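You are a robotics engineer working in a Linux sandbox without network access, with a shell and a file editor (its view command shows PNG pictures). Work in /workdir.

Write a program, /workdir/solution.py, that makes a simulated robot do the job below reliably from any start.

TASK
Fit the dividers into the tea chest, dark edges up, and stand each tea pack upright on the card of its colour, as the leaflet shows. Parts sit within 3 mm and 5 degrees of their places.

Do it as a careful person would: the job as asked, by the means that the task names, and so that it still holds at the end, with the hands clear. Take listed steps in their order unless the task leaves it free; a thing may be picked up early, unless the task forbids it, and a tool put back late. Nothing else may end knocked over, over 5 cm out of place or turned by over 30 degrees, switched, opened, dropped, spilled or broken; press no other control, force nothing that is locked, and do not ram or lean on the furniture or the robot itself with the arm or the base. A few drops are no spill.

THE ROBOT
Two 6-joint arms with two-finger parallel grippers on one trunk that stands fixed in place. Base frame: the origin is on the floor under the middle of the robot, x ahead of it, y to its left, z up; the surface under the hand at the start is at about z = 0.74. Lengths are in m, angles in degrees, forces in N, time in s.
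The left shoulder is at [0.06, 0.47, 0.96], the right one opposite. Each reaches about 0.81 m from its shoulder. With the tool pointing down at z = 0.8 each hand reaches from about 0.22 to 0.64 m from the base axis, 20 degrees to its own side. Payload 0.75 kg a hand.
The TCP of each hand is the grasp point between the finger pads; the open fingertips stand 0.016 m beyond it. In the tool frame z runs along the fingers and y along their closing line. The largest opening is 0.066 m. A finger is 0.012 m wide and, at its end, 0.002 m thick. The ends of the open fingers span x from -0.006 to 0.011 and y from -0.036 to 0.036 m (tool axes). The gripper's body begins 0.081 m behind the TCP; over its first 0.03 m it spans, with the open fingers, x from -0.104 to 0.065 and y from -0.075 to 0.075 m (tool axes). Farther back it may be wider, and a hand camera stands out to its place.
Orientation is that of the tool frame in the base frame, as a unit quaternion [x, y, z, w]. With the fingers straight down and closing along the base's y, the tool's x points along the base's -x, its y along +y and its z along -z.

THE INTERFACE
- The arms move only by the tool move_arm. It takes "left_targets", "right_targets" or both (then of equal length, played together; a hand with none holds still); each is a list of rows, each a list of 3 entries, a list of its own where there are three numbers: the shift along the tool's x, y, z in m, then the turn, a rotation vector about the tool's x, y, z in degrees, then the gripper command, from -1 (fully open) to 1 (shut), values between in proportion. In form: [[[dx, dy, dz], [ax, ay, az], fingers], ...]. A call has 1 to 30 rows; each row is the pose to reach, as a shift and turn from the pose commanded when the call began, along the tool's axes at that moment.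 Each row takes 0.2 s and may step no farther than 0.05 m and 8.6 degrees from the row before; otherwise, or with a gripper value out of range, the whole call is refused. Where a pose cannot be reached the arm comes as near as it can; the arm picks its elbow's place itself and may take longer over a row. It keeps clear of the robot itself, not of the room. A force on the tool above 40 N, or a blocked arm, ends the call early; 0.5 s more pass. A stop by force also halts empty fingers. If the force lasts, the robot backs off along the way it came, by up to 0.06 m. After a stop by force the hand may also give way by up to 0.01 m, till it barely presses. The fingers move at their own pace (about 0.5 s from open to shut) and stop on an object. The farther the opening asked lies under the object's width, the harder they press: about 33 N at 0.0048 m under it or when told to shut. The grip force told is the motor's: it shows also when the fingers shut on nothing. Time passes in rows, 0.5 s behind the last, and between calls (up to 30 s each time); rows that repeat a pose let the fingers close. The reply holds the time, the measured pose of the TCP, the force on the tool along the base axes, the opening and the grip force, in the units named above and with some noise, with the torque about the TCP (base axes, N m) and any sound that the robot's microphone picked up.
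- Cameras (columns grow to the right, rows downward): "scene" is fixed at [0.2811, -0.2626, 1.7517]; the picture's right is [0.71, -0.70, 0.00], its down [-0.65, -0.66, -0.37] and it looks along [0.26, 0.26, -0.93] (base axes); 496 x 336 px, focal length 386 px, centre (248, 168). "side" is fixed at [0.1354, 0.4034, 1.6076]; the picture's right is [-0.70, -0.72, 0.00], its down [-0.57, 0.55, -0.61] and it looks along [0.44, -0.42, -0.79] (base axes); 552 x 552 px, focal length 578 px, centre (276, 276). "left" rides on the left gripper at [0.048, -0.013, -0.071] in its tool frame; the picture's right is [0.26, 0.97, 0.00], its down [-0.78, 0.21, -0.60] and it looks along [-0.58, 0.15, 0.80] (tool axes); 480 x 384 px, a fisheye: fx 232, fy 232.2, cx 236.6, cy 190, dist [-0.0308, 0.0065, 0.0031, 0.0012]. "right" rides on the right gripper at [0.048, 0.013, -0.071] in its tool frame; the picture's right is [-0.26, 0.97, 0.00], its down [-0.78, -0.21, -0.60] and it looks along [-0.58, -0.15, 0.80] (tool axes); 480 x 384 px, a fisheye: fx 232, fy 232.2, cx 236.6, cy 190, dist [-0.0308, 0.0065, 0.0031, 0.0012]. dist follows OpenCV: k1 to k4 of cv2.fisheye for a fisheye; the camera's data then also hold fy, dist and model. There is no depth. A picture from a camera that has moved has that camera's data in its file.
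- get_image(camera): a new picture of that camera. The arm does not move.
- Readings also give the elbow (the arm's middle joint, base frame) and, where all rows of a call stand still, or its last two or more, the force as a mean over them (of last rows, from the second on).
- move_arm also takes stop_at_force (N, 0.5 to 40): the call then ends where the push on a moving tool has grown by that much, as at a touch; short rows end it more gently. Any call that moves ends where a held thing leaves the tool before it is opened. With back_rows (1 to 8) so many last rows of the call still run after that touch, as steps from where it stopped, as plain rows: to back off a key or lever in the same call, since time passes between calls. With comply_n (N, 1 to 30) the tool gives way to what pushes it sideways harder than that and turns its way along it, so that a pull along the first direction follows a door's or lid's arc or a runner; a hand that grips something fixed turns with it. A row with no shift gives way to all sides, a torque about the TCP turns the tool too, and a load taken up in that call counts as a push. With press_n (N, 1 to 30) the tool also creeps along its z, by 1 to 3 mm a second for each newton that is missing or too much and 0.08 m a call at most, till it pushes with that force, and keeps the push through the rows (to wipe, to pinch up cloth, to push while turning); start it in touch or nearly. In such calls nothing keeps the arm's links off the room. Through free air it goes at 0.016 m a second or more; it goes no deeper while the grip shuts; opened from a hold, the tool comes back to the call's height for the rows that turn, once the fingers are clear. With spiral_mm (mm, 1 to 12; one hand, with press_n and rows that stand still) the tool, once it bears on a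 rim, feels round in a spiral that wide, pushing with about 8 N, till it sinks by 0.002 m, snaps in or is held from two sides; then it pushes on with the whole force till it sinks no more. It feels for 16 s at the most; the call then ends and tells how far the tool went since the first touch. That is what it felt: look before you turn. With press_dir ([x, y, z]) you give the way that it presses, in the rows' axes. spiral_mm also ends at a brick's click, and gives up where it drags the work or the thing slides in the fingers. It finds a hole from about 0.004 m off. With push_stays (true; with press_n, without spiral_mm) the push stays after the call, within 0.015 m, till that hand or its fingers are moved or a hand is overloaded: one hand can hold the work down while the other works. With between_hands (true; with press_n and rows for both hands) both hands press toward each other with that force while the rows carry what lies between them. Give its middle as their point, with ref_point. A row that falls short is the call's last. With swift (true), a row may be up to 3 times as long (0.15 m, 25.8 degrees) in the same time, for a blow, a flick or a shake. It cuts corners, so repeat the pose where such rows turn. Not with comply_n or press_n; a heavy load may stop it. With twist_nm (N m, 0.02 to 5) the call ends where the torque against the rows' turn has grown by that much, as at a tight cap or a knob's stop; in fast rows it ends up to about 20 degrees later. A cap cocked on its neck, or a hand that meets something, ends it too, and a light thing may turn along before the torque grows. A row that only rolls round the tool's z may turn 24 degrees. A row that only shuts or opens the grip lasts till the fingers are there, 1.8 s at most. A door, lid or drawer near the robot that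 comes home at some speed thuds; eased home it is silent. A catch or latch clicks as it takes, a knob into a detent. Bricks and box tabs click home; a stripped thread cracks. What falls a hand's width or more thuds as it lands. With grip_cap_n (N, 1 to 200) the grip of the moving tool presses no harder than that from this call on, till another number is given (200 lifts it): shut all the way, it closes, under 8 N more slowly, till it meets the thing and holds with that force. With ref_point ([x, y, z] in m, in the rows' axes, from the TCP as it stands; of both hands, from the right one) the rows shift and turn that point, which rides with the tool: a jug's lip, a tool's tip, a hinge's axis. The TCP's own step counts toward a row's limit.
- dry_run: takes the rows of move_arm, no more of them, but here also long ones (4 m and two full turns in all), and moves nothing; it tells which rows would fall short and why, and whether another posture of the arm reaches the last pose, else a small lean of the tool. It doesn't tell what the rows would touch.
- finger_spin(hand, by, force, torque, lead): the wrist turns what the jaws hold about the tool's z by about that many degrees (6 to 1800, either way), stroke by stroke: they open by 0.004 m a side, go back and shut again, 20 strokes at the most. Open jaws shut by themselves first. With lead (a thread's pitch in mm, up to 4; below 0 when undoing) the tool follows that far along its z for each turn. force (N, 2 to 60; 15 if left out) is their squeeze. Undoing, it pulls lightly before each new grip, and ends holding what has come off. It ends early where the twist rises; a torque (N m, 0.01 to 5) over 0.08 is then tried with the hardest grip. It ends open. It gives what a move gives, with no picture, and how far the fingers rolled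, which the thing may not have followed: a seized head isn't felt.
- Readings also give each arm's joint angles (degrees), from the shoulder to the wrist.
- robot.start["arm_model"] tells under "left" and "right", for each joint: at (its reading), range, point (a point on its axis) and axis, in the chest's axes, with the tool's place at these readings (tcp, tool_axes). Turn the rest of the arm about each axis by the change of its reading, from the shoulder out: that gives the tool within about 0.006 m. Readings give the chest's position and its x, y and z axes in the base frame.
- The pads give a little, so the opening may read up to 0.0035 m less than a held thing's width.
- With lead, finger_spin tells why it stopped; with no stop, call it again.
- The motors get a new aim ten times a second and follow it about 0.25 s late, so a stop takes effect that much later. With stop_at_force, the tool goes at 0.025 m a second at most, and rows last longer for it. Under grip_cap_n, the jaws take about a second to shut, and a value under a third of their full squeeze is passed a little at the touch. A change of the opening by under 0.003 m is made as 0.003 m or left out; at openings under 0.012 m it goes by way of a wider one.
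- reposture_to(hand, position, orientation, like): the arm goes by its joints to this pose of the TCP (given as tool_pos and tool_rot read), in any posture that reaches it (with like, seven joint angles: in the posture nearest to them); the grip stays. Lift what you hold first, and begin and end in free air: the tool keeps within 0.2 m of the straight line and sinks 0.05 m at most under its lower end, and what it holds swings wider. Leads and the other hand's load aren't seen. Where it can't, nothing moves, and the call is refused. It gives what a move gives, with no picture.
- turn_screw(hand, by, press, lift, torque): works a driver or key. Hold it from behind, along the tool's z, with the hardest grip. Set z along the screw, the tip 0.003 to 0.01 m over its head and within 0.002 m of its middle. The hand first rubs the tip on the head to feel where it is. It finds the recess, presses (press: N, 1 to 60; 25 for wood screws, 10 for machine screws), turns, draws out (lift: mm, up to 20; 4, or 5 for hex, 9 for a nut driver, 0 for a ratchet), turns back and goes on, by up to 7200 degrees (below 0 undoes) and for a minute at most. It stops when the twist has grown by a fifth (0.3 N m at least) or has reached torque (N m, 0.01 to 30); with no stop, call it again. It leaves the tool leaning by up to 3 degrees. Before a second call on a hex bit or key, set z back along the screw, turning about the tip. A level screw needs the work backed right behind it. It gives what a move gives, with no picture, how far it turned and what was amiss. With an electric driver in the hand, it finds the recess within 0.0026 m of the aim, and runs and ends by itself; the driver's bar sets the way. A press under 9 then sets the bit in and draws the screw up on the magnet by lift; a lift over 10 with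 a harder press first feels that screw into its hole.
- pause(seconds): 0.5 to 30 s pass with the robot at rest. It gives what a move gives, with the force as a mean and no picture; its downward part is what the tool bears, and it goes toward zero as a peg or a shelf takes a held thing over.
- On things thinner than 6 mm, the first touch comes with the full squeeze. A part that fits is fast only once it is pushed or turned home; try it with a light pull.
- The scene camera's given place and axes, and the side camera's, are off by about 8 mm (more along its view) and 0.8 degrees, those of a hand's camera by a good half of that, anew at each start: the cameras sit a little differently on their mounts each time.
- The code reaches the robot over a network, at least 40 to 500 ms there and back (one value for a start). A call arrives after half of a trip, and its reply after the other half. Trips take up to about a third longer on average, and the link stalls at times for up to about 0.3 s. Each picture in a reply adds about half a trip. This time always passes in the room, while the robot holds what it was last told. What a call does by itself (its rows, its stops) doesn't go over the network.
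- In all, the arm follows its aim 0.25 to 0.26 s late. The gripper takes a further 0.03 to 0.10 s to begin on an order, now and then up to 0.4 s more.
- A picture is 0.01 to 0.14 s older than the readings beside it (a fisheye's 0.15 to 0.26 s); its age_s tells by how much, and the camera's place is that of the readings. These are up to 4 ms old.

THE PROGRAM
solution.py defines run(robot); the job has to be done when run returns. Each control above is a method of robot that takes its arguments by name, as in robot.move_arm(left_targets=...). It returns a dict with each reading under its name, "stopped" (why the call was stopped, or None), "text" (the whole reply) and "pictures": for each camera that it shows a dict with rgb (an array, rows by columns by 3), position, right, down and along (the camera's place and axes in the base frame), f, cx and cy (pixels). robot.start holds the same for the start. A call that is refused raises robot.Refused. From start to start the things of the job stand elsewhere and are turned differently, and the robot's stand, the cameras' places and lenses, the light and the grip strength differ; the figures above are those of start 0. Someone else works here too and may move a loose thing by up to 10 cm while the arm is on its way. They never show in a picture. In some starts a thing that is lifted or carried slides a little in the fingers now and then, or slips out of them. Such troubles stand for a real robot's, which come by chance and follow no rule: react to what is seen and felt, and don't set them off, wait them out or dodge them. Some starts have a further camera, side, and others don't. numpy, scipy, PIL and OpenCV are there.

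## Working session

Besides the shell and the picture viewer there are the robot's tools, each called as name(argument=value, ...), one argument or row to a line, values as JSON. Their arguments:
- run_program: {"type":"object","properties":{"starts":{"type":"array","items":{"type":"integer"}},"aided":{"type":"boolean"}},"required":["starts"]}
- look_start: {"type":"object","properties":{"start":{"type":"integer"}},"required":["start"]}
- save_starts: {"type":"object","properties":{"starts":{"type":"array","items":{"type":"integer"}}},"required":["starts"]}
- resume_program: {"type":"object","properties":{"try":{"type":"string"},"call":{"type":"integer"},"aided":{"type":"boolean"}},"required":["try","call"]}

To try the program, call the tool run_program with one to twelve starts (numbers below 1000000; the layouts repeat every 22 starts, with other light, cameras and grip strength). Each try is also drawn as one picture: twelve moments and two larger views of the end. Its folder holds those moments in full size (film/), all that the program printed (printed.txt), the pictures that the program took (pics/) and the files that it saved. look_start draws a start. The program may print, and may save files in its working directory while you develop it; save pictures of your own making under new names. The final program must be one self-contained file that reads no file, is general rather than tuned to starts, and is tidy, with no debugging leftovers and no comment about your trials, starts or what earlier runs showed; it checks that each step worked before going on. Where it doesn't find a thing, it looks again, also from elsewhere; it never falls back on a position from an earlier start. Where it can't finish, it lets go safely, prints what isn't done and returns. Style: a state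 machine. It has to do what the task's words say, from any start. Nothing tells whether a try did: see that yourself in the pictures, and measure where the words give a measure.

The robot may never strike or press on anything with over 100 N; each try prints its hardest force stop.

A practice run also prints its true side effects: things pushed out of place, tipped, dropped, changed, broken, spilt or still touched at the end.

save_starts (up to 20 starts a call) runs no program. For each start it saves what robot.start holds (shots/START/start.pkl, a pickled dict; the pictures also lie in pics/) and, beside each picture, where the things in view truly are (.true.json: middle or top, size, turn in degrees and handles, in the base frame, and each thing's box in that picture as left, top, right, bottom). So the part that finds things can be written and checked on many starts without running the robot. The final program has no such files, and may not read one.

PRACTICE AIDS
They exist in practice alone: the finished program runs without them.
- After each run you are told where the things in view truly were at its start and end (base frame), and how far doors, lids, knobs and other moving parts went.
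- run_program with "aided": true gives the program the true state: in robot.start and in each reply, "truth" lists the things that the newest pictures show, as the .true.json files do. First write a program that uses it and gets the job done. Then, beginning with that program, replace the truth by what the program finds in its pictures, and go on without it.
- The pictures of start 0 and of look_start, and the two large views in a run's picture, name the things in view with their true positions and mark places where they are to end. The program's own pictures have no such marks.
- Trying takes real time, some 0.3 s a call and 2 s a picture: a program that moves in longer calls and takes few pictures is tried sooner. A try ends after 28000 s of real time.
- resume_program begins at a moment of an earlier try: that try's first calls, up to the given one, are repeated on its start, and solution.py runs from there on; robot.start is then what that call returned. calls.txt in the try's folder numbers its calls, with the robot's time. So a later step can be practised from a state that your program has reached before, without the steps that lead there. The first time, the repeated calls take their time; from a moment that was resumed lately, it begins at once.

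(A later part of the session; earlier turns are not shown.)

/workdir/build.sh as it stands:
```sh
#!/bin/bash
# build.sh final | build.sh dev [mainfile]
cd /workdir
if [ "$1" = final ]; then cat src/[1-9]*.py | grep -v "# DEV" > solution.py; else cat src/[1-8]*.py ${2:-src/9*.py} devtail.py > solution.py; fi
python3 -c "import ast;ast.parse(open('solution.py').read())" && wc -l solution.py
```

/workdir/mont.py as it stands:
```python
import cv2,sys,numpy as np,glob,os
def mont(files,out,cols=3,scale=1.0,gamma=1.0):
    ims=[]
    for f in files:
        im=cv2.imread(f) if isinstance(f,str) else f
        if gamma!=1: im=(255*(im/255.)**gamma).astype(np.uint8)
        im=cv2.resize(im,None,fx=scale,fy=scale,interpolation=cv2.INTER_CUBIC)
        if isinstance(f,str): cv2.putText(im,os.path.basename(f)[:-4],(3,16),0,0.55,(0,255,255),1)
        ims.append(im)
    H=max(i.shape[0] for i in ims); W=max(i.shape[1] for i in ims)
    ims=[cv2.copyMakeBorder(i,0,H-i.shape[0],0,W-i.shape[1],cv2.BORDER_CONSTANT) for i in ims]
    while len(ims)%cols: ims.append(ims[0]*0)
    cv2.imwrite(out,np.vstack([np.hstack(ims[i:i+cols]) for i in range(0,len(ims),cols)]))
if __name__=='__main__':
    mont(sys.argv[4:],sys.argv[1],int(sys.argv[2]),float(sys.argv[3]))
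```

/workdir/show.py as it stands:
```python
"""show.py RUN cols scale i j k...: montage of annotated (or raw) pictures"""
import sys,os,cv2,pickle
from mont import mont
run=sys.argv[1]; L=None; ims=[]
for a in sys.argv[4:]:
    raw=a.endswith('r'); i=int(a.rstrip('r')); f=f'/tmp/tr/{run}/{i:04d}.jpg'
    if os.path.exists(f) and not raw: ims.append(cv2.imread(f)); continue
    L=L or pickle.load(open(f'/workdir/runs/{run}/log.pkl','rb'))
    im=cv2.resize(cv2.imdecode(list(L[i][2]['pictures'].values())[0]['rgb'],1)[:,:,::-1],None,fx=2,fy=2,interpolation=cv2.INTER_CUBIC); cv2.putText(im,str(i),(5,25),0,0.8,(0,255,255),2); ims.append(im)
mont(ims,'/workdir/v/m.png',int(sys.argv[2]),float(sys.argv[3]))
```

```bash
cd /workdir && cat src/90_job.py; cat devtail.py; cat cmp.py; cat trall.sh
```

```text
# ---------------------------------------------------------------- the job

def clearance(chest, tray):
    """The gap (mm) between the chest and a tray at these poses."""
    border = carry(inverse(tray) @ chest, patch(CHEST_X + 1, CHEST_Y + 1, 0, 2))[:, :2] / MM
    beyond = abs(border) - (TRAY_X - 20, TRAY_Y - 20)
    return (np.linalg.norm(np.maximum(beyond, 0), axis=1) + np.minimum(beyond.max(1), 0)).min() - 20


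class Job:
    """The state machine: each state does one step, checks it, and returns the next state."""

    TRIES = 4

    def __init__(self, robot):
        self.robot, self.world = robot, World()
        self.left, self.right = Arm(robot, "left"), Arm(robot, "right")
        self.arm, self.part, self.sequel, self.rim = None, None, None, None
        self.homes, self.failures, self.adjustments = {}, Counter(), Counter()
        self.agenda = [self.survey, self.bring_tray, self.bring_chest, self.fit_long_divider, self.fit_short_dividers,
                       self.return_tray, self.fit_packs, self.inspect, self.fit_packs, self.return_chest, self.finish]

    def run(self):
        state = self.agenda[0]
        while state is not None:
            try:
                state = state()
            except (Setback, self.robot.Refused) as setback:
                print(f"{state.__name__}: {setback}")
                state = self.after_setback(state)

    def step_done(self):
        self.agenda.pop(0)
        self.part = None
        return self.agenda[0]

    def after_setback(self, state):
        self.failures[state, self.part] += 1
        if state in (self.give_up, self.finish):
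            return self.report
        return self.back_off if self.failures[state, self.part] < self.TRIES else self.give_up

    def use(self, arm):
        if self.arm not in (arm, None):
            lift_clear(self.arm, CLEAR + 0.06, 30.0)
            park(self.arm)
        self.arm = arm
        return arm

    def view(self, frame, x, y, z, yaw, lean):
        """Look with the hand in use from this place near the frame; y and yaw count toward that arm's side."""
        arm = self.arm
        arm.opening = FULL_OPENING
        place = offset(x, arm.sign * y, z) @ turn("z", -arm.sign * yaw) @ leaning(lean)
        travel(arm, within_reach(arm, frame @ place))
        return arm.look()

    # ------------------------------------------------------------ getting ready

    def survey(self):
        """Find things roughly; each new attempt looks with another camera."""
        if self.arm is None:
            park(self.left)
            park(self.right)
        self.use(None)
        cameras = [camera for camera in ("scene", "side", "right") if camera in self.robot.start["pictures"]]
        camera = cameras[self.failures[self.survey, None] % len(cameras)]
        if camera == "right":
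            self.use(self.right)
            view = self.view(shift(np.mean(BENCH[:2]), 0, TABLE), -100, 80, 380, 10, 0)
        else:
            view = View(self.robot.get_image(camera=camera)["pictures"][camera])
        self.world.survey(view)
        return self.calibrate

    def calibrate(self):
        """Measure both arms against the chest, read its cards, and look at each tray from above."""
        world, views, sightings, overviews = self.world, [], [], []
        rough = world.chest.frame
        for arm, things in (self.right, [*world.packs, world.tea_tray]), (self.left, [world.holder, world.divider_tray]):
            travel(self.use(arm), shift(0.33, arm.sign * 0.25, 0.92) @ turn("z", -arm.sign * 60) @ DOWN)
            arm.find_mount()
            for place in (-160, 20, 120, 0, 5), (-150, 180, 150, 55, 0), (-70, 70, 220, 40, 15), (-20, 120, 140, 90, 10):
                view = self.view(world.chest.standing(), *place)
                world.locate(view, world.chest, rough=True)
                sightings.append((arm, arm.angles, inverse(arm.frame) @ world.chest.frame))
                views.append((view, world.chest.frame))
            overviews.append((arm, self.view(things[-1].standing(), -40, 0, 240, 0, 0), arm.angles - arm.bias, things))
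        world.read_cards(views)
        world.chest.frame = find_biases((self.left, self.right), sightings)
        for arm, view, angles, things in overviews:
            view.place = arm.linkage.forward(angles + arm.bias)[0] @ arm.mount
            for thing in things:
                thing.frame = shift(*(world.chest.frame - rough)[:2, 3]) @ thing.frame
            for thing in things:
                with suppress(Setback):
                    world.locate(view, thing)
                thing.frame = thing.standing()
        return self.step_done()

    def slide(self, thing, hold, width, goal):
        grasp(self.world, self.arm, thing, hold, width, width + 21, 200, (75, 28))
        drag(self.world, self.arm, thing, goal)
        if gap(thing.standing(), goal)[0] > 0.03:
            raise Setback(f"the {thing.name} did not slide all the way")

    def bring_tray(self):
        """Draw the dividers' tray closer if the long divider is out of reach."""
        world, holder, long = self.world, self.world.holder, self.world.dividers[0]
        tool = offset(z=70) @ long.frame @ long.hold(5)
        pull = (within_reach(self.left, tool) - tool)[:2, 3]
        world.divider_tray.ride(holder)
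        if pull.any():
            self.rim = (world.divider_tray.local @ offset(2 - TRAY_X, 0, TRAY_FLOOR + 1)
                        @ turn("y", -8) @ turn("z", -90) @ leaning(0))
            self.homes.setdefault(holder, holder.standing())
            self.use(self.left)
            self.slide(holder, self.rim, 4.0, shift(*(pull + 0.02 * unit(pull))) @ holder.standing())
        return self.step_done()

    def bring_chest(self):
        """Draw the chest to where both hands reach all of it."""
        world, chest = self.world, self.world.chest

        def merit(frame):
            slack = min(self.left.linkage.slack(frame @ offset(-PITCH / 2, -PITCH, 40) @ leaning(20)),
                        self.right.linkage.slack(frame @ offset(ROW, 1.5 * PITCH, 140) @ leaning(25)))
            return slack + min(0, *(clearance(frame, tray.frame) - 15 for tray in (world.tea_tray, world.divider_tray)))

        self.homes.setdefault(chest, chest.standing())
        goal = max((shift(WORK_X, y, TABLE) @ turn("z", 3) for y in np.arange(-0.08, 0.08, 0.005)), key=merit)
        arm = self.use(self.left if chest.frame[1, 3] > 0 else self.right)
        wall = (offset((WALL + LINING) / 2 - CHEST_X, arm.sign * 13, CHEST_TOP - 18)
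                @ turn("y", -8) @ turn("z", -90 * arm.sign))
        hold = max((wall @ leaning(lean) for lean in (5, 15, 25, 35)),
                   key=lambda hold: ease(arm, chest.frame @ hold, goal @ hold))
        self.slide(chest, hold, WALL + LINING, goal)
        return self.step_done()

    # ------------------------------------------------------------ the parts

    def next_of(self, parts):
        """Go on with the next of these parts; one that lies away from the chest waits till its neighbours are gone."""
        def waits(part):
            return part.lying() and gap(part.frame, self.world.chest.frame)[0] > 0.17

        self.part = min((part for part in parts if not part.checked), key=waits, default=None)
        if self.part is None:
            return self.step_done()
        if self.part.carrier is self.world.chest:
            return self.check_part
        if self.part.lying():
            return self.pick_fallen_divider if self.part in self.world.dividers else self.pick_fallen_pack
        return self.pick_part

    def fit_long_divider(self):
        return self.next_of(self.world.dividers[:1])

    def fit_short_dividers(self):
        return self.next_of(self.world.dividers[1:])

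    def fit_packs(self):
        return self.next_of(self.world.packs)

    def pick_part(self):
        self.sequel = self.fit_part
        pick(self.world, self.use(self.left if self.part in self.world.dividers else self.right), self.part)
        return self.sequel

    def pick_fallen_divider(self):
        self.sequel = self.change_hands
        pick_flat(self.world, self.use(self.left), self.part, self.failures[self.pick_fallen_divider, self.part])
        return self.sequel

    def change_hands(self):
        hand_over(self.world, self.left, self.right, self.part)
        self.arm, self.sequel = self.right, self.fit_part
        return self.sequel

    def pick_fallen_pack(self):
        self.sequel = self.stand_pack_up
        pick_toppled(self.world, self.use(self.right), self.part, self.failures[self.pick_fallen_pack, self.part])
        return self.sequel

    def stand_pack_up(self):
        stand_up(self.world, self.arm, self.part)
        return self.pick_part

    def fit_part(self):
        fitting = (DividerFitting if self.part in self.world.dividers else PackFitting)(self.world, self.arm, self.part)
        fitting.run()
        fitting.let_go()
        return self.check_part

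    def check_part(self):
        part, arm = self.part, self.arm
        arm.opening = FULL_OPENING
        hover(self.world, arm, part, easiest_hold(arm, part, part.frame), 55)
        if part.error() > (part.TOLERANCE if self.adjustments[part] < 3 else 3.0):
            return self.adjust_part
        part.checked = True
        if part in self.world.dividers:
            part.local = part.seat
        return self.agenda[0]

    def adjust_part(self):
        """Take a part that is in the chest by its top, and centre it or push it home."""
        world, arm, part = self.world, self.arm, self.part
        self.adjustments[part] += 1
        self.sequel = self.fit_part
        if self.adjustments[part] > 6:
            raise Setback(f"the {part.name} stays {part.error():.1f} mm off")
        fitting = (DividerFitting if part in world.dividers else PackFitting)(world, arm, part)
        fitting.take_again()
        fitting.finish()
        fitting.let_go()
        return self.check_part

    def inspect(self):
        """Have the packs checked once more, as one may have been nudged while its neighbour went in."""
        for pack in self.world.packs:
            pack.checked = False
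        return self.step_done()

    # ------------------------------------------------------------ setbacks

    def holding(self):
        return self.part is not None and self.part.carrier is self.arm and self.arm.width > self.part.WIDTH - 5

    def back_off(self):
        """Get the hand clear, and pick the job up where it stands."""
        arm, part = self.arm, self.part
        if arm is None:
            return self.agenda[0]
        arm.relax()
        if self.holding():
            lift_clear(arm, TABLE + (part.size[2] + 85) * MM)
            return self.sequel
        if part is not None and part.carrier is arm:
            part.ride(None)
        arm.grip(max(arm.opening, arm.width + 8))
        lift_clear(arm)
        return self.agenda[0] if part is None else self.seek_part

    def seek_part(self):
        """Look for the part from three sides; each new attempt looks from higher up and farther around."""
        attempt = self.failures[self.seek_part, self.part]
        spot = shift(*self.part.frame[:2, 3], TABLE + 0.04 * attempt)
        views = [self.view(spot, *place) for place in ((40, 0, 190, 20, -5), (-70, -50, 180, 0, 10), (-10, 100, 180, 70, 5))]
        self.world.seek(views, self.part, 0.1 + 0.06 * attempt)
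        return self.agenda[0]

    def give_up(self):
        """Put down what is held and go on to tidying up."""
        arm, held, self.part = self.arm, self.holding() and self.part, None
        self.agenda = [step for step in self.agenda[1:] if step in (self.return_tray, self.return_chest, self.finish)]
        if held:
            beside = self.world.chest.standing() @ offset(15 - CHEST_X, arm.sign * 2 * CHEST_Y) @ turn("z", -90 * arm.sign)
            with suppress(Setback):
                put_down(arm, held, held.origin if ease(arm, held.origin @ inverse(held.local)) > 0 else beside)
        if arm is not None:
            arm.grip(max(arm.opening, arm.width + 8))
            lift_clear(arm)
        return self.agenda[0]

    # ------------------------------------------------------------ tidying up

    def return_tray(self):
        holder = self.world.holder
        if holder in self.homes:
            self.use(self.left)
            self.slide(holder, self.rim, 4.0, self.homes[holder])
            del self.homes[holder]
        return self.step_done()

    def return_chest(self):
        chest = self.world.chest
        for _ in range(3 if chest in self.homes else 0):
            home = self.homes[chest]
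            self.use(self.left if home[1, 3] > -0.01 else self.right)
            self.world.locate(self.view(chest.standing(), -CHEST_X - 20, 0, 140, 0, 15), chest)
            if gap(chest.standing(), home)[0] < 0.025:
                del self.homes[chest]
                break
            push(self.arm, chest, home)
        return self.step_done()

    def finish(self):
        self.use(None)
        return self.report

    def report(self):
        for part in self.world.dividers + self.world.packs:
            if not part.checked:
                print(f"Not done: the {part.name} is not in its place.")
        for thing in self.homes:
            print(f"Not done: the {thing.name} is not back where it stood.")


def run(robot):
    Job(robot).run()


# ---- development recorder
import pickle as _pickle, traceback as _tb
class _Rec:
    def __init__(s,r):
        s.r=r; s.start=r.start; s.Refused=r.Refused; s.log=[('start',{},s.slim(r.start))]
    def slim(s,rep):
        rep=dict(rep); rep['pictures']={k:{**d,'rgb':cv2.imencode('.png',d['rgb'])[1]} for k,d in rep.get('pictures',{}).items()}; return rep
    def __getattr__(s,name):
        def call(**kw):
            try: rep=getattr(s.r,name)(**kw)
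            except s.r.Refused as e:
                s.log.append((name,kw,str(e))); raise
            s.log.append((name,kw,s.slim(rep))); return rep
        return call
_run=run
def run(robot):
    global REC
    REC=_Rec(robot)
    try: _run(REC)
    finally: _pickle.dump(REC.log,open('log.pkl','wb'))
"""cmp.py RUN...: true errors of the parts in the chest (from the truth in aided replies)"""
import sys,pickle,numpy as np,re
np.set_printoptions(suppress=True,precision=1,linewidth=200)
C=dict(zip('black blue green yellow red orange purple white'.split(),[(x,k*48) for x in(39,-39) for k in(1.5,.5,-.5,-1.5)]))
def errors(run):
    L=pickle.load(open(f'runs/{run}/log.pkl','rb')); E={}
    for n,kw,r in L:
        T=isinstance(r,dict) and r['pictures'] and r.get('truth')
        ch=T and [t for t in T if t['name']=='tea chest']
        if not ch: continue
        ch=ch[0]; ds=[t for t in T if 'divider' in t['name'] and abs(t['centre'][2]-.774)<1e-4]
        yaw=np.mean([ch['yaw']+90]+[(t['yaw']+45)%90-45 for t in ds]); a=np.radians(yaw); R=np.array([[np.cos(a),np.sin(a)],[-np.sin(a),np.cos(a)]])
        for t in T:
            c=t['name'].split()[0]
            if c in C and abs(t['centre'][2]-.792)<1e-4:
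                E.setdefault(c,{})[tuple(ch['centre'])]=R@(np.array(t['centre'])-ch['centre'])[:2]*1e3-C[c]
    return {c:np.mean(list(e.values()),0) for c,e in E.items()}
A=[]
for run in sys.argv[1:] if __name__=='__main__' else []:
    E=errors(run)
    V={m[0]:np.array(m[1].split(),float)[:2] for m in re.findall(r'CHECK (\w+) pack \S+ \[(.*?)\]',open(f'runs/{run}/trace.txt').read())}
    print(run,len(E),'worst %.1f'%max([np.linalg.norm(e) for e in E.values()]+[0]),end='; ')
    A+=[(*(V[c]-e),*e) for c,e in E.items() if c in V]
A=np.array(A)
if len(A): print('vision-truth, truth: mean',A.mean(0),'sd',A.std(0))
#!/bin/bash
# trall.sh NNN: trace all tries of a run, two at a time
cd /workdir; ls runs | grep "^$1" | OMP_NUM_THREADS=1 OPENBLAS_NUM_THREADS=1 xargs -P2 -n1 python3 trace.py > /dev/null
```

```bash
cd /workdir && cat ed.py && ./build.sh final && awk 'length>120 {print FILENAME": "FNR": "length}' src/*.py; python3 -m pyflakes solution.py 2>&1 | head; grep -n "steps" trace.py show.py | head
```

```text
import glob
def rep(a,b,n=1):
    hits=[f for f in sorted(glob.glob('/workdir/src/*.py')) if a in open(f).read()]
    c=sum(open(f).read().count(a) for f in hits)
    assert c>=1 and (n is None or c==n),(c,a)
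    for f in hits:
        s=open(f).read(); open(f,'w').write(s.replace(a,b))
def between(a,b,new):
    """replace from the start of a up to (not including) b"""
    hits=[f for f in sorted(glob.glob('/workdir/src/*.py')) if a in open(f).read()]; assert len(hits)==1,(hits,a)
    s=open(hits[0]).read(); assert s.count(a)==1,a; i=s.index(a); j=len(s) if b is None else s.index(b,i+1); open(hits[0],'w').write(s[:i]+new+s[j:])
1780 solution.py
src/20_vision.py: 230: 124
src/30_parts.py: 97: 121
src/50_world.py: 104: 121
src/50_world.py: 122: 121
src/60_skills.py: 87: 125
src/60_skills.py: 215: 129
src/60_skills.py: 219: 133
src/60_skills.py: 309: 125
src/60_skills.py: 381: 122
src/90_job.py: 82: 121
src/90_job.py: 85: 121
src/90_job.py: 251: 125
src/90_job.py: 260: 123
python3.13: No module named pyflakes
```

```bash
cd /workdir && ls runs | grep ^032; cat tail_topple.py; cat runs/032*_6/printed.txt 2>/dev/null
```

```text
032_start0
032_start1
032_start3
032_start4
032_start5
032_start6


def run(robot):
    job = Job(robot); w = job.world
    rng = np.random.default_rng(int(abs(robot.start["right_tool_pos"][0]) * 1e4))
    job.agenda = [job.survey, job.bring_chest, job.fit_packs, job.finish]
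    real = PackFitting.run; done = set()

    def fake(F):
        pack, arm = F.part, F.arm
        if len(done) >= 2 and all(p.checked for p in done):
            raise KeyboardInterrupt
        if pack in done or len(done) >= 2:
            return real(F)
        done.add(pack)
        axis, angle = ("y", 55) if len(done) == 1 else ("x", 35)
        for _ in range(20000):
            spot = shift(rng.uniform(0.3, 0.6), rng.uniform(-0.4, -0.05), TABLE + 0.062) @ turn("z", rng.uniform(-180, 180))
            put = spot @ turn(axis, angle * rng.choice([-1, 1])) @ inverse(pack.middle) @ inverse(pack.local)
            if ease(arm, put, offset(z=120) @ put, put @ offset(z=-50)) > 4 and w.room(pack, put, 66) > 8 and np.min(w.surroundings(pack, spot).distance(patch(48, 48, -35))) > 0:
                break
        travel(arm, put, 0.93)
        pack.ride(None)
        arm.grip(FULL_OPENING); arm.move(arm.frame @ offset(z=-50), pace=10.0)
        raise Setback("toppled " + axis)
    PackFitting.run = fake
    job.next_of = lambda parts, f=job.next_of: f([p for p in parts if not p.checked][:1])
    Pack.TOLERANCE = 9; job.report = lambda: print('GAVE UP')
    try:
        job.run()
    except KeyboardInterrupt:
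        print("both recovered", [(t["name"], t["tilt"]) for t in robot.get_image(camera="scene")["truth"] if t["name"].split()[0] in [p.colour for p in done]])
```

```bash
cd /workdir && cat runs/032_start6/printed.txt; grep -n -i "force\|stopp" runs/032_start6/calls.txt | head; cat trace.py | head -60; cat tt.py; cat show.py
```

```text
fit_part: toppled y
lettering black pack 0.028898397
grip ((40, 0), 1) 2.024564347946476
pick_fallen_pack: the right arm stopped: stopped in row 30 (right hand): the force on the tool passed its limit at 44 N (the readings are from after the stop); the commanded pose is now the measured one
lettering black pack 0.041926354
grip ((20, 0), -1) 2.0264362301787786
stand [ 0.6  -0.12  0.74] -90.00000000000001 24.745443789450093
fit_part: toppled x
lettering blue pack None
lettering blue pack 0.30206198
grip ((50, 180), -1) 25.5
stand [ 0.28 -0.24  0.74] 180.0 25.81738059497256
both recovered [('black tea pack', 0), ('blue tea pack', 0)]
"""trace.py RUN: replay a try, write runs/RUN/trace.txt and annotated pictures to /tmp/tr/RUN/NNNN.jpg"""
import sys,os,replay,lib,traceback
from lib import np,cv2,fmt
def trace(run,hook=None):
    ns,rob=replay.load(run); out=open(f'/workdir/runs/{run}/trace.txt','w') if os.access(f'/workdir/runs/{run}',os.W_OK) else open(f'/tmp/{run}.txt','w'); d=f'/tmp/tr/{run}'; os.makedirs(d,exist_ok=True)
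    def P(*a): print(f'{rob.i:4d}',*a,file=out)
    ns['print']=lambda *a:P('PRINT',*a); inv=ns['inverse']; st={'fit':None}
    def wrap(cls,name,before=None,after=None):
        if cls is None: f=ns[name]
        elif name in ns[cls].__dict__: f=getattr(ns[cls],name)
        else: return
        def g(*a,**k):
            if before: before(*a,**k)
            r=f(*a,**k)
            if after: after(r,*a,**k)
            return r
        g.__name__=name
        if cls is None: ns[name]=g
        else: setattr(ns[cls],name,g)
    def afit(f,w,view,thing,frame,cov,*a,**k):
        if not st.get('quiet'): P(f'      fit {thing.name} q={f.quality:.2f} n={f.count} d=',fmt(inv(frame)@f.frame))
        if not hasattr(view,'fits'): view.fits={}; view.i=rob.i
        if thing not in view.fits or f.quality>=view.fits[thing].quality: view.fits[thing]=f
        im=lib.canvas(view,2,mask=False)
        for g in view.fits.values(): lib.drawfit(im,g)
        cv2.putText(im,f'{view.i} '+' '.join(f'{t.name[:6]} {g.quality:.2f}' for t,g in view.fits.items()),(5,25),0,0.8,(0,255,255),2)
        cv2.imwrite(f'{d}/{view.i:04d}.jpg',im,[1,92])
    wrap('World','fit',after=afit)
    wrap('World','seek',before=lambda *a:st.update(quiet=1),after=lambda r,w,views,part,*a:P('   SOUGHT',[round(float(v.fits[part].quality),2) for v in views],part.carrier and 'seated',(part.frame[:3,3]*1e3).round(),'up',part.frame[:3,2].round(2)))
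    wrap('Arm','look',before=lambda *a:st.update(quiet=0))
    def amove(r,arm,*t,**k):
        e=ns['to_vector'](arm.frame@inv(t[-1])); rep=rob.log[rob.i][2]; F=st['fit']; x=''
        if F and F.part.carrier is arm: x='  at '+(str(F.ends().ravel().round(1)) if hasattr(F,'ends') else fmt(F.place()))
        P(f"   {'move' if k.get('free',True) else 'FEEL'} {arm.side[0]} {(t[-1][:3,3]*1e3).round(0)} err {((arm.frame-t[-1])[:3,3]*1e3).round(1)} {np.degrees(e[3:]).round(1)} w={arm.width:.1f} F={rep[arm.side+'_ft_force']}{x}")
    wrap('Arm','move',after=amove)
    def asend(r,arm,*a,**k):
        t=rob.log[rob.i][2]['text']
        for l in t.split('\n'):
            if not any(l.startswith(p) for p in('time','left_','right_','chest ','truth','left joints','right joints')) and l.strip() and l not in st: st[l]=1; P('TEXT',l[:200])
    wrap('Arm','send',after=asend)
    wrap('Arm','grip',after=lambda r,arm,*a:P('   grip',a,'w=%.1f'%arm.width))
    wrap(None,'find_biases',after=lambda r,arms,*a:P('   bias',[a.bias for a in arms]))
    wrap('Arm','find_mount',after=lambda r,arm,*a:P('   mount',r,fmt(arm.mount@inv(arm.told_mount))))
    def aheld(r,w,view,part):
        d=ns['to_vector'](inv(st['held'])@part.local)
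        if abs(d[:3]).max()>.003 or abs(d[3:]).max()>.04: P('   SLID',part.name,fmt(inv(st['held'])@part.local))
    wrap('World','locate_held',before=lambda w,v,part:st.update(held=part.local),after=aheld)
    wrap('Part','error',after=lambda r,p:P('   CHECK',p.name,'%.1f'%r,fmt(inv(p.seat)@p.local)))
    wrap('Fitting','__init__',after=lambda r,F,*a:st.update(fit=F))
    wrap('Fitting','look',after=lambda r,F,*a,**k:P('   SEEN',F.ends().ravel().round(1) if hasattr(F,'ends') else '',fmt(F.place())))
    for cls in('DividerFitting','PackFitting'):
        for n,f in list(ns[cls].__dict__.items()):
            if callable(f) and n not in('cornered','ends'): wrap(cls,n,before=lambda *a,n=n,**k:P('  >',n))
    for n,f in list(ns['Job'].__dict__.items()):
        if callable(f) and f.__code__.co_argcount==1 and n not in('run','step_done','holding'): wrap('Job',n,before=lambda j,n=n:P('STATE',n,j.part and j.part.name,'t=%.0f'%rob.time))
    if hook: hook(ns,rob,wrap,P)
    try: replay.play(ns,rob)
    except Exception: P(traceback.format_exc())
    out.close(); return out.name
if __name__=='__main__':
import sys,pickle
L=pickle.load(open(f'runs/{sys.argv[1]}/log.pkl','rb'))
for i in range(int(sys.argv[3]),int(sys.argv[4])+1):
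    r=L[i][2]
    if isinstance(r,dict) and r['pictures']:
        print(i,*[(t['centre'],t['yaw'],t.get('tilt'),t.get('foot_top_z')) for t in r.get('truth',[]) if any(n in t['name'] for n in sys.argv[2].split(','))])
"""show.py RUN cols scale i j k...: montage of annotated (or raw) pictures"""
import sys,os,cv2,pickle
from mont import mont
run=sys.argv[1]; L=None; ims=[]
for a in sys.argv[4:]:
    raw=a.endswith('r'); i=int(a.rstrip('r')); f=f'/tmp/tr/{run}/{i:04d}.jpg'
    if os.path.exists(f) and not raw: ims.append(cv2.imread(f)); continue
    L=L or pickle.load(open(f'/workdir/runs/{run}/log.pkl','rb'))
    im=cv2.resize(cv2.imdecode(list(L[i][2]['pictures'].values())[0]['rgb'],1)[:,:,::-1],None,fx=2,fy=2,interpolation=cv2.INTER_CUBIC); cv2.putText(im,str(i),(5,25),0,0.8,(0,255,255),2); ims.append(im)
mont(ims,'/workdir/v/m.png',int(sys.argv[2]),float(sys.argv[3]))
```

```bash
cd /workdir && cat replay.py; python3 trace.py 032_start6; grep -n "pick_fallen_pack" runs/032_start6/trace.txt | head
```

```text
"""Re-run a try's own program on its recorded replies, with hooks."""
import lib, glob, re
from lib import np
class Done(BaseException): pass
class Replay:
    class Refused(Exception): pass
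    def __init__(s,run):
        s.log=lib.loadlog(run); s.start=s.log[0][2]; s.i=0; s.truth={}; s.time=0
    def __getattr__(s,name):
        def call(**kw):
            s.i+=1
            if s.i>=len(s.log): raise Done('end')
            n,k,rep=s.log[s.i]
            if n!=name: raise Done(f'diverged at {s.i}')
            if isinstance(rep,str): raise s.Refused(rep)
            s.time=rep.get('time',s.time)
            return rep
        return call
def load(run):
    f=glob.glob(f'/workdir/runs/{run}/solution.py')[0]; ns={'__name__':'sol'}
    exec(compile(open(f).read().split('# ---- development recorder')[0],f,'exec'),ns); return ns,Replay(run)
def play(ns,rob):
    try: ns['run'](rob)
    except Done as e: print('replay:',e)
/workdir/runs/032_start6/trace.txt
93:  71 STATE pick_fallen_pack black pack t=119
104:  80 PRINT pick_fallen_pack: the right arm stopped: stopped in row 30 (right hand): the force on the tool passed its limit at 44 N (the readings are from after the stop); the commanded pose is now the measured one
116:  89 STATE pick_fallen_pack black pack t=152
264: 162 STATE pick_fallen_pack blue pack t=276
```

```bash
cd /workdir && sed -n 80,150p runs/032_start6/trace.txt; python3 tt.py 032_start6 "black" 66 105
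```

```text
  61    grip (66.0,) w=66.0
  62    move r [ 341. -202.  859.] err [ 1.8  0.6 -2. ] [ 0.3 -0.1  0. ] w=66.0 F=[-1.7, -1.5, -0.1]
  62 PRINT fit_part: toppled y
  62 STATE back_off black pack t=107
  63    FEEL r [ 342. -201.  857.] err [0.2 0.3 0.3] [0.  0.  0.1] w=66.0 F=[-1.6, -0.1, 0.1]
  64    grip (74.0,) w=66.0
  65    move r [ 343. -201.  870.] err [ 1.   1.4 -1.6] [ 0.2 -0.3 -0.2] w=66.0 F=[0.2, -0.1, -1.7]
  65 STATE seek_part black pack t=110
  66    move r [ 337. -272.  946.] err [1.3 1.9 1.3] [ 0.1 -0.3  0.3] w=66.0 F=[2.0, 1.2, -1.1]
  68    move r [ 223. -223.  936.] err [1.6 1.5 3.5] [ 0.5 -0.2  0.2] w=66.0 F=[1.3, 0.8, 0.6]
  70    move r [ 283. -371.  936.] err [-0.2  0.4  2.9] [-0.  -0.6  0.1] w=66.0 F=[-1.3, 0.8, 0.9]
  71    SOUGHT [0.94, 0.89, 0.82] None [ 317. -163.  756.] up [-0.62 -0.78 -0.01]
  71 STATE fit_packs black pack t=119
  71 STATE pick_fallen_pack black pack t=119
  72    move r [ 240. -259.  866.] err [ 0.6 -0.1  1.9] [ 0.  -0.3  0. ] w=66.0 F=[0.5, -0.3, 1.7]
  73       fit black pack q=0.94 n=165 d= [0.4 0.9 1.2] [-0.26 -0.05 -0.11]
  73 PRINT lettering black pack 0.028898397
  73 PRINT grip ((40, 0), 1) 2.024564347946476
  74    move r [ 308. -174.  837.] err [-0.4 -2.5 -2.7] [-0.3  0.3 -0.1] w=66.0 F=[-0.8, -1.6, 0.4]
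  75       fit black pack q=0.87 n=114 d= [-0.1  0.9  1. ] [ 1.   -0.4  -0.35]
  76    move r [ 290. -183.  802.] err [0.7 2.2 0.2] [0.6 0.2 0.2] w=65.6 F=[1.2, 0.9, 10.3]
  77    move r [ 290. -183.  802.] err [0.7 1.7 0.5] [ 0.2 -0.1 -0.3] w=65.8 F=[0.8, 2.6, 3.8]
  78    move r [ 290. -183.  802.] err [ 0.2  0.4 -0.2] [ 0.1 -0.1 -0.1] w=66.0 F=[1.2, 1.5, -0.3]
  79       fit black pack q=0.82 n=172 d= [-0.2 -0.6 -0.6] [-1.3   0.4   1.54]
  80 PRINT pick_fallen_pack: the right arm stopped: stopped in row 30 (right hand): the force on the tool passed its limit at 44 N (the readings are from after the stop); the commanded pose is now the measured one
  80 STATE back_off black pack t=139
  81 TEXT stops so far: 1, the hardest at 44 N
  81    FEEL r [ 293. -181.  789.] err [0.9 1.  0.5] [ 0.3 -0.3 -0.1] w=66.0 F=[-0.3, 1.2, -1.4]
  82    grip (74.0,) w=66.0
  83    move r [ 294. -180.  870.] err [1.8 1.5 5.6] [ 1.2 -1.1  0.1] w=66.0 F=[0.3, 0.1, -1.7]
  83 STATE seek_part black pack t=143
  84    move r [ 310. -226.  946.] err [-0.3  1.2  4.9] [ 1.  -1.   0.2] w=66.0 F=[1.5, 1.2, -0.3]
  86    move r [ 196. -178.  936.] err [0.  0.5 7.7] [ 1.6 -1.   0.1] w=66.0 F=[-0.3, 0.6, 0.8]
  88    move r [ 256. -326.  936.] err [-0.7  1.4  6.2] [ 1.3 -1.5  0. ] w=66.0 F=[0.4, 0.1, 0.3]
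  89    SOUGHT [0.94, 0.91, 0.86] None [ 267. -227.  755.] up [0.62 0.78 0.01]
  89 STATE fit_packs black pack t=152
  89 STATE pick_fallen_pack black pack t=152
  90    move r [ 241. -259.  866.] err [0.5 0.5 3.7] [ 0.6 -0.9  0.2] w=66.0 F=[0.3, -1.0, 2.3]
  91       fit black pack q=0.93 n=165 d= [0.4 0.5 1.4] [-0.16 -0.01 -1.23]
  91 PRINT lettering black pack 0.041926354
  91 PRINT grip ((20, 0), -1) 2.0264362301787786
  92    move r [ 307. -177.  840.] err [-0.4 -1.5  2.4] [ 0.3 -0.2 -0.3] w=66.0 F=[-0.4, -1.8, -0.3]
  93       fit black pack q=0.91 n=114 d= [-0.2 -0.8  0.7] [ 0.17 -0.35  0.23]
  94    move r [ 302. -196.  807.] err [2.2 2.4 2. ] [ 0.7 -0.6  0.1] w=66.0 F=[-0.8, 0.7, 0.3]
  95    move r [ 302. -196.  807.] err [1.2 1.7 0.8] [ 0.5 -0.4  0.1] w=66.0 F=[0.1, 0.9, 0.4]
  96    move r [ 302. -196.  807.] err [ 0.   0.6 -0.3] [ 0.2 -0.   0. ] w=66.0 F=[-1.8, -1.1, 0.2]
  97       fit black pack q=0.87 n=114 d= [ 0.2 -0.3 -0.4] [-0.4   0.21  0.92]
  99    FEEL r [ 299. -171.  766.] err [-2.1 -4.2 12.4] [-0.5  1.1  1.6] w=65.6 F=[-10.3, -20.4, 28.1]
 100    grip (0.0, 20) w=62.6
 101    move r [ 297. -173.  920.] err [-0.  -0.1  1.5] [ 0.2 -0.4 -0.1] w=62.6 F=[0.0, -0.5, -2.0]  at [-118.3 -271.8  163.1] [-86.73  30.81 -29.03]
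 101 STATE stand_pack_up black pack t=176
 102       fit black pack q=0.44 n=82 d= [ 2.5 -0.6 -1.3] [-0.46 -0.01  0.12]
 102       fit black pack q=0.46 n=81 d= [-4.2  3.4  0. ] [ 2.    0.37 -1.41]
 102       fit black pack q=0.44 n=81 d= [-3.9  3.6  5.6] [ 1.88 -0.6  -1.59]
 102       fit black pack q=0.39 n=83 d= [4.  1.1 1.8] [-0.51  1.9   0.85]
 102       fit black pack q=0.44 n=89 d= [-0.   5.9  3. ] [ 0.78 -1.85  1.19]
 102       fit black pack q=0.45 n=79 d= [-6.2  1.9  3.8] [ 1.32  1.52 -0.9 ]
 102       fit black pack q=0.46 n=87 d= [-5.6  3.9 -0.6] [-0.72  0.4   1.04]
 102       fit black pack q=0.81 n=95 d= [ 5.   6.7 -1.1] [-0.22  0.58 -1.49]
 102       fit black pack q=0.41 n=88 d= [-2.3 -3.9  1.9] [ 0.24 -2.55 -0.43]
 102       fit black pack q=0.40 n=83 d= [ 4.9 -2.2  4.4] [ 0.93 -4.16 -0.48]
 102       fit black pack q=0.45 n=81 d= [-0.6  3.9 -3.2] [-1.02 -1.77  0.4 ]
 102       fit black pack q=0.40 n=78 d= [-1.  -0.9  0. ] [-0.47  1.85 -1.27]
 102       fit black pack q=0.29 n=74 d= [-3.8  4.5  0.1] [ 1.58 -1.07 -1.02]
 102 PRINT stand [ 0.6  -0.12  0.74] -90.00000000000001 24.745443789450093
 103    move r [ 578. -119.  854.] err [-1.  -0.4 -1.9] [ 0.1 -0.  -0.4] w=62.6 F=[-1.4, -2.0, 1.2]  at [ 225.2 -176.3   41.6] [ -0.05  -0.05 -91.84]
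 104    move r [ 578. -119.  819.] err [ 0.1  0.2 -1. ] [ 0.6 -0.2 -0.6] w=62.6 F=[-2.1, -1.2, 0.9]  at [ 226.4 -175.4    7.6] [  0.51   0.2  -92.09]
 105    FEEL r [ 578. -119.  804.] err [ 0.3 -0.3  0.2] [ 0.2 -0.2 -0.5] w=62.6 F=[-2.4, -1.8, 0.4]  at [ 226.5 -176.3   -6.2] [  0.13  -0.04 -91.95]
 106    grip (74.6,) w=66.0
 107    move r [ 579. -119.  865.] err [-0.2 -0.6 -0.8] [ 0.2 -0.1 -0.2] w=66.0 F=[1.7, 2.0, -1.7]
 107 STATE pick_part black pack t=189
67 ([0.292, -0.197, 0.757], -39.0, 90, [0.74, 0.775])
69 ([0.292, -0.197, 0.757], -39.0, 90, [0.74, 0.775])
71 ([0.292, -0.197, 0.757], -39.0, 90, [0.74, 0.775])
73 ([0.292, -0.197, 0.757], -39.0, 90, [0.74, 0.775])
75 ([0.292, -0.197, 0.757], -39.0, 90, [0.74, 0.775])
79 ([0.292, -0.197, 0.757], -39.0, 90, [0.74, 0.775])
85 ([0.294, -0.196, 0.757], 1.0, 90, [0.74, 0.775])
87 ([0.294, -0.196, 0.757], 1.0, 90, [0.74, 0.775])
89 ([0.294, -0.196, 0.757], 1.0, 90, [0.74, 0.775])
91 ([0.294, -0.196, 0.757], 1.0, 90, [0.74, 0.775])
93 ([0.294, -0.196, 0.757], 1.0, 90, [0.74, 0.775])
97 ([0.294, -0.196, 0.757], 1.0, 90, [0.74, 0.775])
102 ([0.287, -0.19, 0.901], -139.0, 90, [0.883, 0.919])
```

```bash
cd /workdir && python3 show.py 032_start6 3 0.55 67r 73r 79r 85r 97r 102r; python3 tt.py 032_start6 "chest,tray" 66 105 | head -20
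```

```text
67 ([0.525, -0.342, 0.746], -95.0, 0, [0.74, 0.752]) ([0.335, -0.025, 0.77], -89.0, 0, [0.74, 0.8]) ([0.52, 0.728, 0.749], -95.0, 0, [0.74, 0.758])
69 ([0.335, -0.025, 0.77], -89.0, 0, [0.74, 0.8]) ([0.525, -0.342, 0.746], -95.0, 0, [0.74, 0.752]) ([0.52, 0.728, 0.749], -95.0, 0, [0.74, 0.758])
71 ([0.525, -0.342, 0.746], -95.0, 0, [0.74, 0.752]) ([0.335, -0.025, 0.77], -89.0, 0, [0.74, 0.8]) ([0.52, 0.728, 0.749], -95.0, 0, [0.74, 0.758])
73 ([0.335, -0.025, 0.77], -89.0, 0, [0.74, 0.8]) ([0.525, -0.342, 0.746], -95.0, 0, [0.74, 0.752]) ([0.52, 0.728, 0.749], -95.0, 0, [0.74, 0.758])
75 ([0.335, -0.025, 0.77], -89.0, 0, [0.74, 0.8]) ([0.525, -0.342, 0.746], -95.0, 0, [0.74, 0.752]) ([0.52, 0.728, 0.749], -95.0, 0, [0.74, 0.758])
79 ([0.335, -0.025, 0.77], -89.0, 0, [0.74, 0.8]) ([0.525, -0.342, 0.746], -95.0, 0, [0.74, 0.752]) ([0.52, 0.728, 0.749], -95.0, 0, [0.74, 0.758])
85 ([0.335, -0.024, 0.77], -89.0, 0, [0.74, 0.8]) ([0.525, -0.342, 0.746], -95.0, 0, [0.74, 0.752]) ([0.52, 0.728, 0.749], -95.0, 0, [0.74, 0.758])
87 ([0.335, -0.024, 0.77], -89.0, 0, [0.74, 0.8]) ([0.525, -0.342, 0.746], -95.0, 0, [0.74, 0.752]) ([0.52, 0.728, 0.749], -95.0, 0, [0.74, 0.758])
89 ([0.525, -0.342, 0.746], -95.0, 0, [0.74, 0.752]) ([0.335, -0.024, 0.77], -89.0, 0, [0.74, 0.8]) ([0.52, 0.728, 0.749], -95.0, 0, [0.74, 0.758])
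91 ([0.335, -0.024, 0.77], -89.0, 0, [0.74, 0.8]) ([0.525, -0.342, 0.746], -95.0, 0, [0.74, 0.752]) ([0.52, 0.728, 0.749], -95.0, 0, [0.74, 0.758])
93 ([0.335, -0.024, 0.77], -89.0, 0, [0.74, 0.8]) ([0.525, -0.342, 0.746], -95.0, 0, [0.74, 0.752]) ([0.52, 0.728, 0.749], -95.0, 0, [0.74, 0.758])
97 ([0.335, -0.024, 0.77], -89.0, 0, [0.74, 0.8]) ([0.525, -0.342, 0.746], -95.0, 0, [0.74, 0.752]) ([0.52, 0.728, 0.749], -95.0, 0, [0.74, 0.758])
102 ([0.339, -0.015, 0.77], -88.0, 0, [0.74, 0.8]) ([0.525, -0.342, 0.746], -95.0, 0, [0.74, 0.752]) ([0.52, 0.728, 0.749], -95.0, 0, [0.74, 0.758])
```

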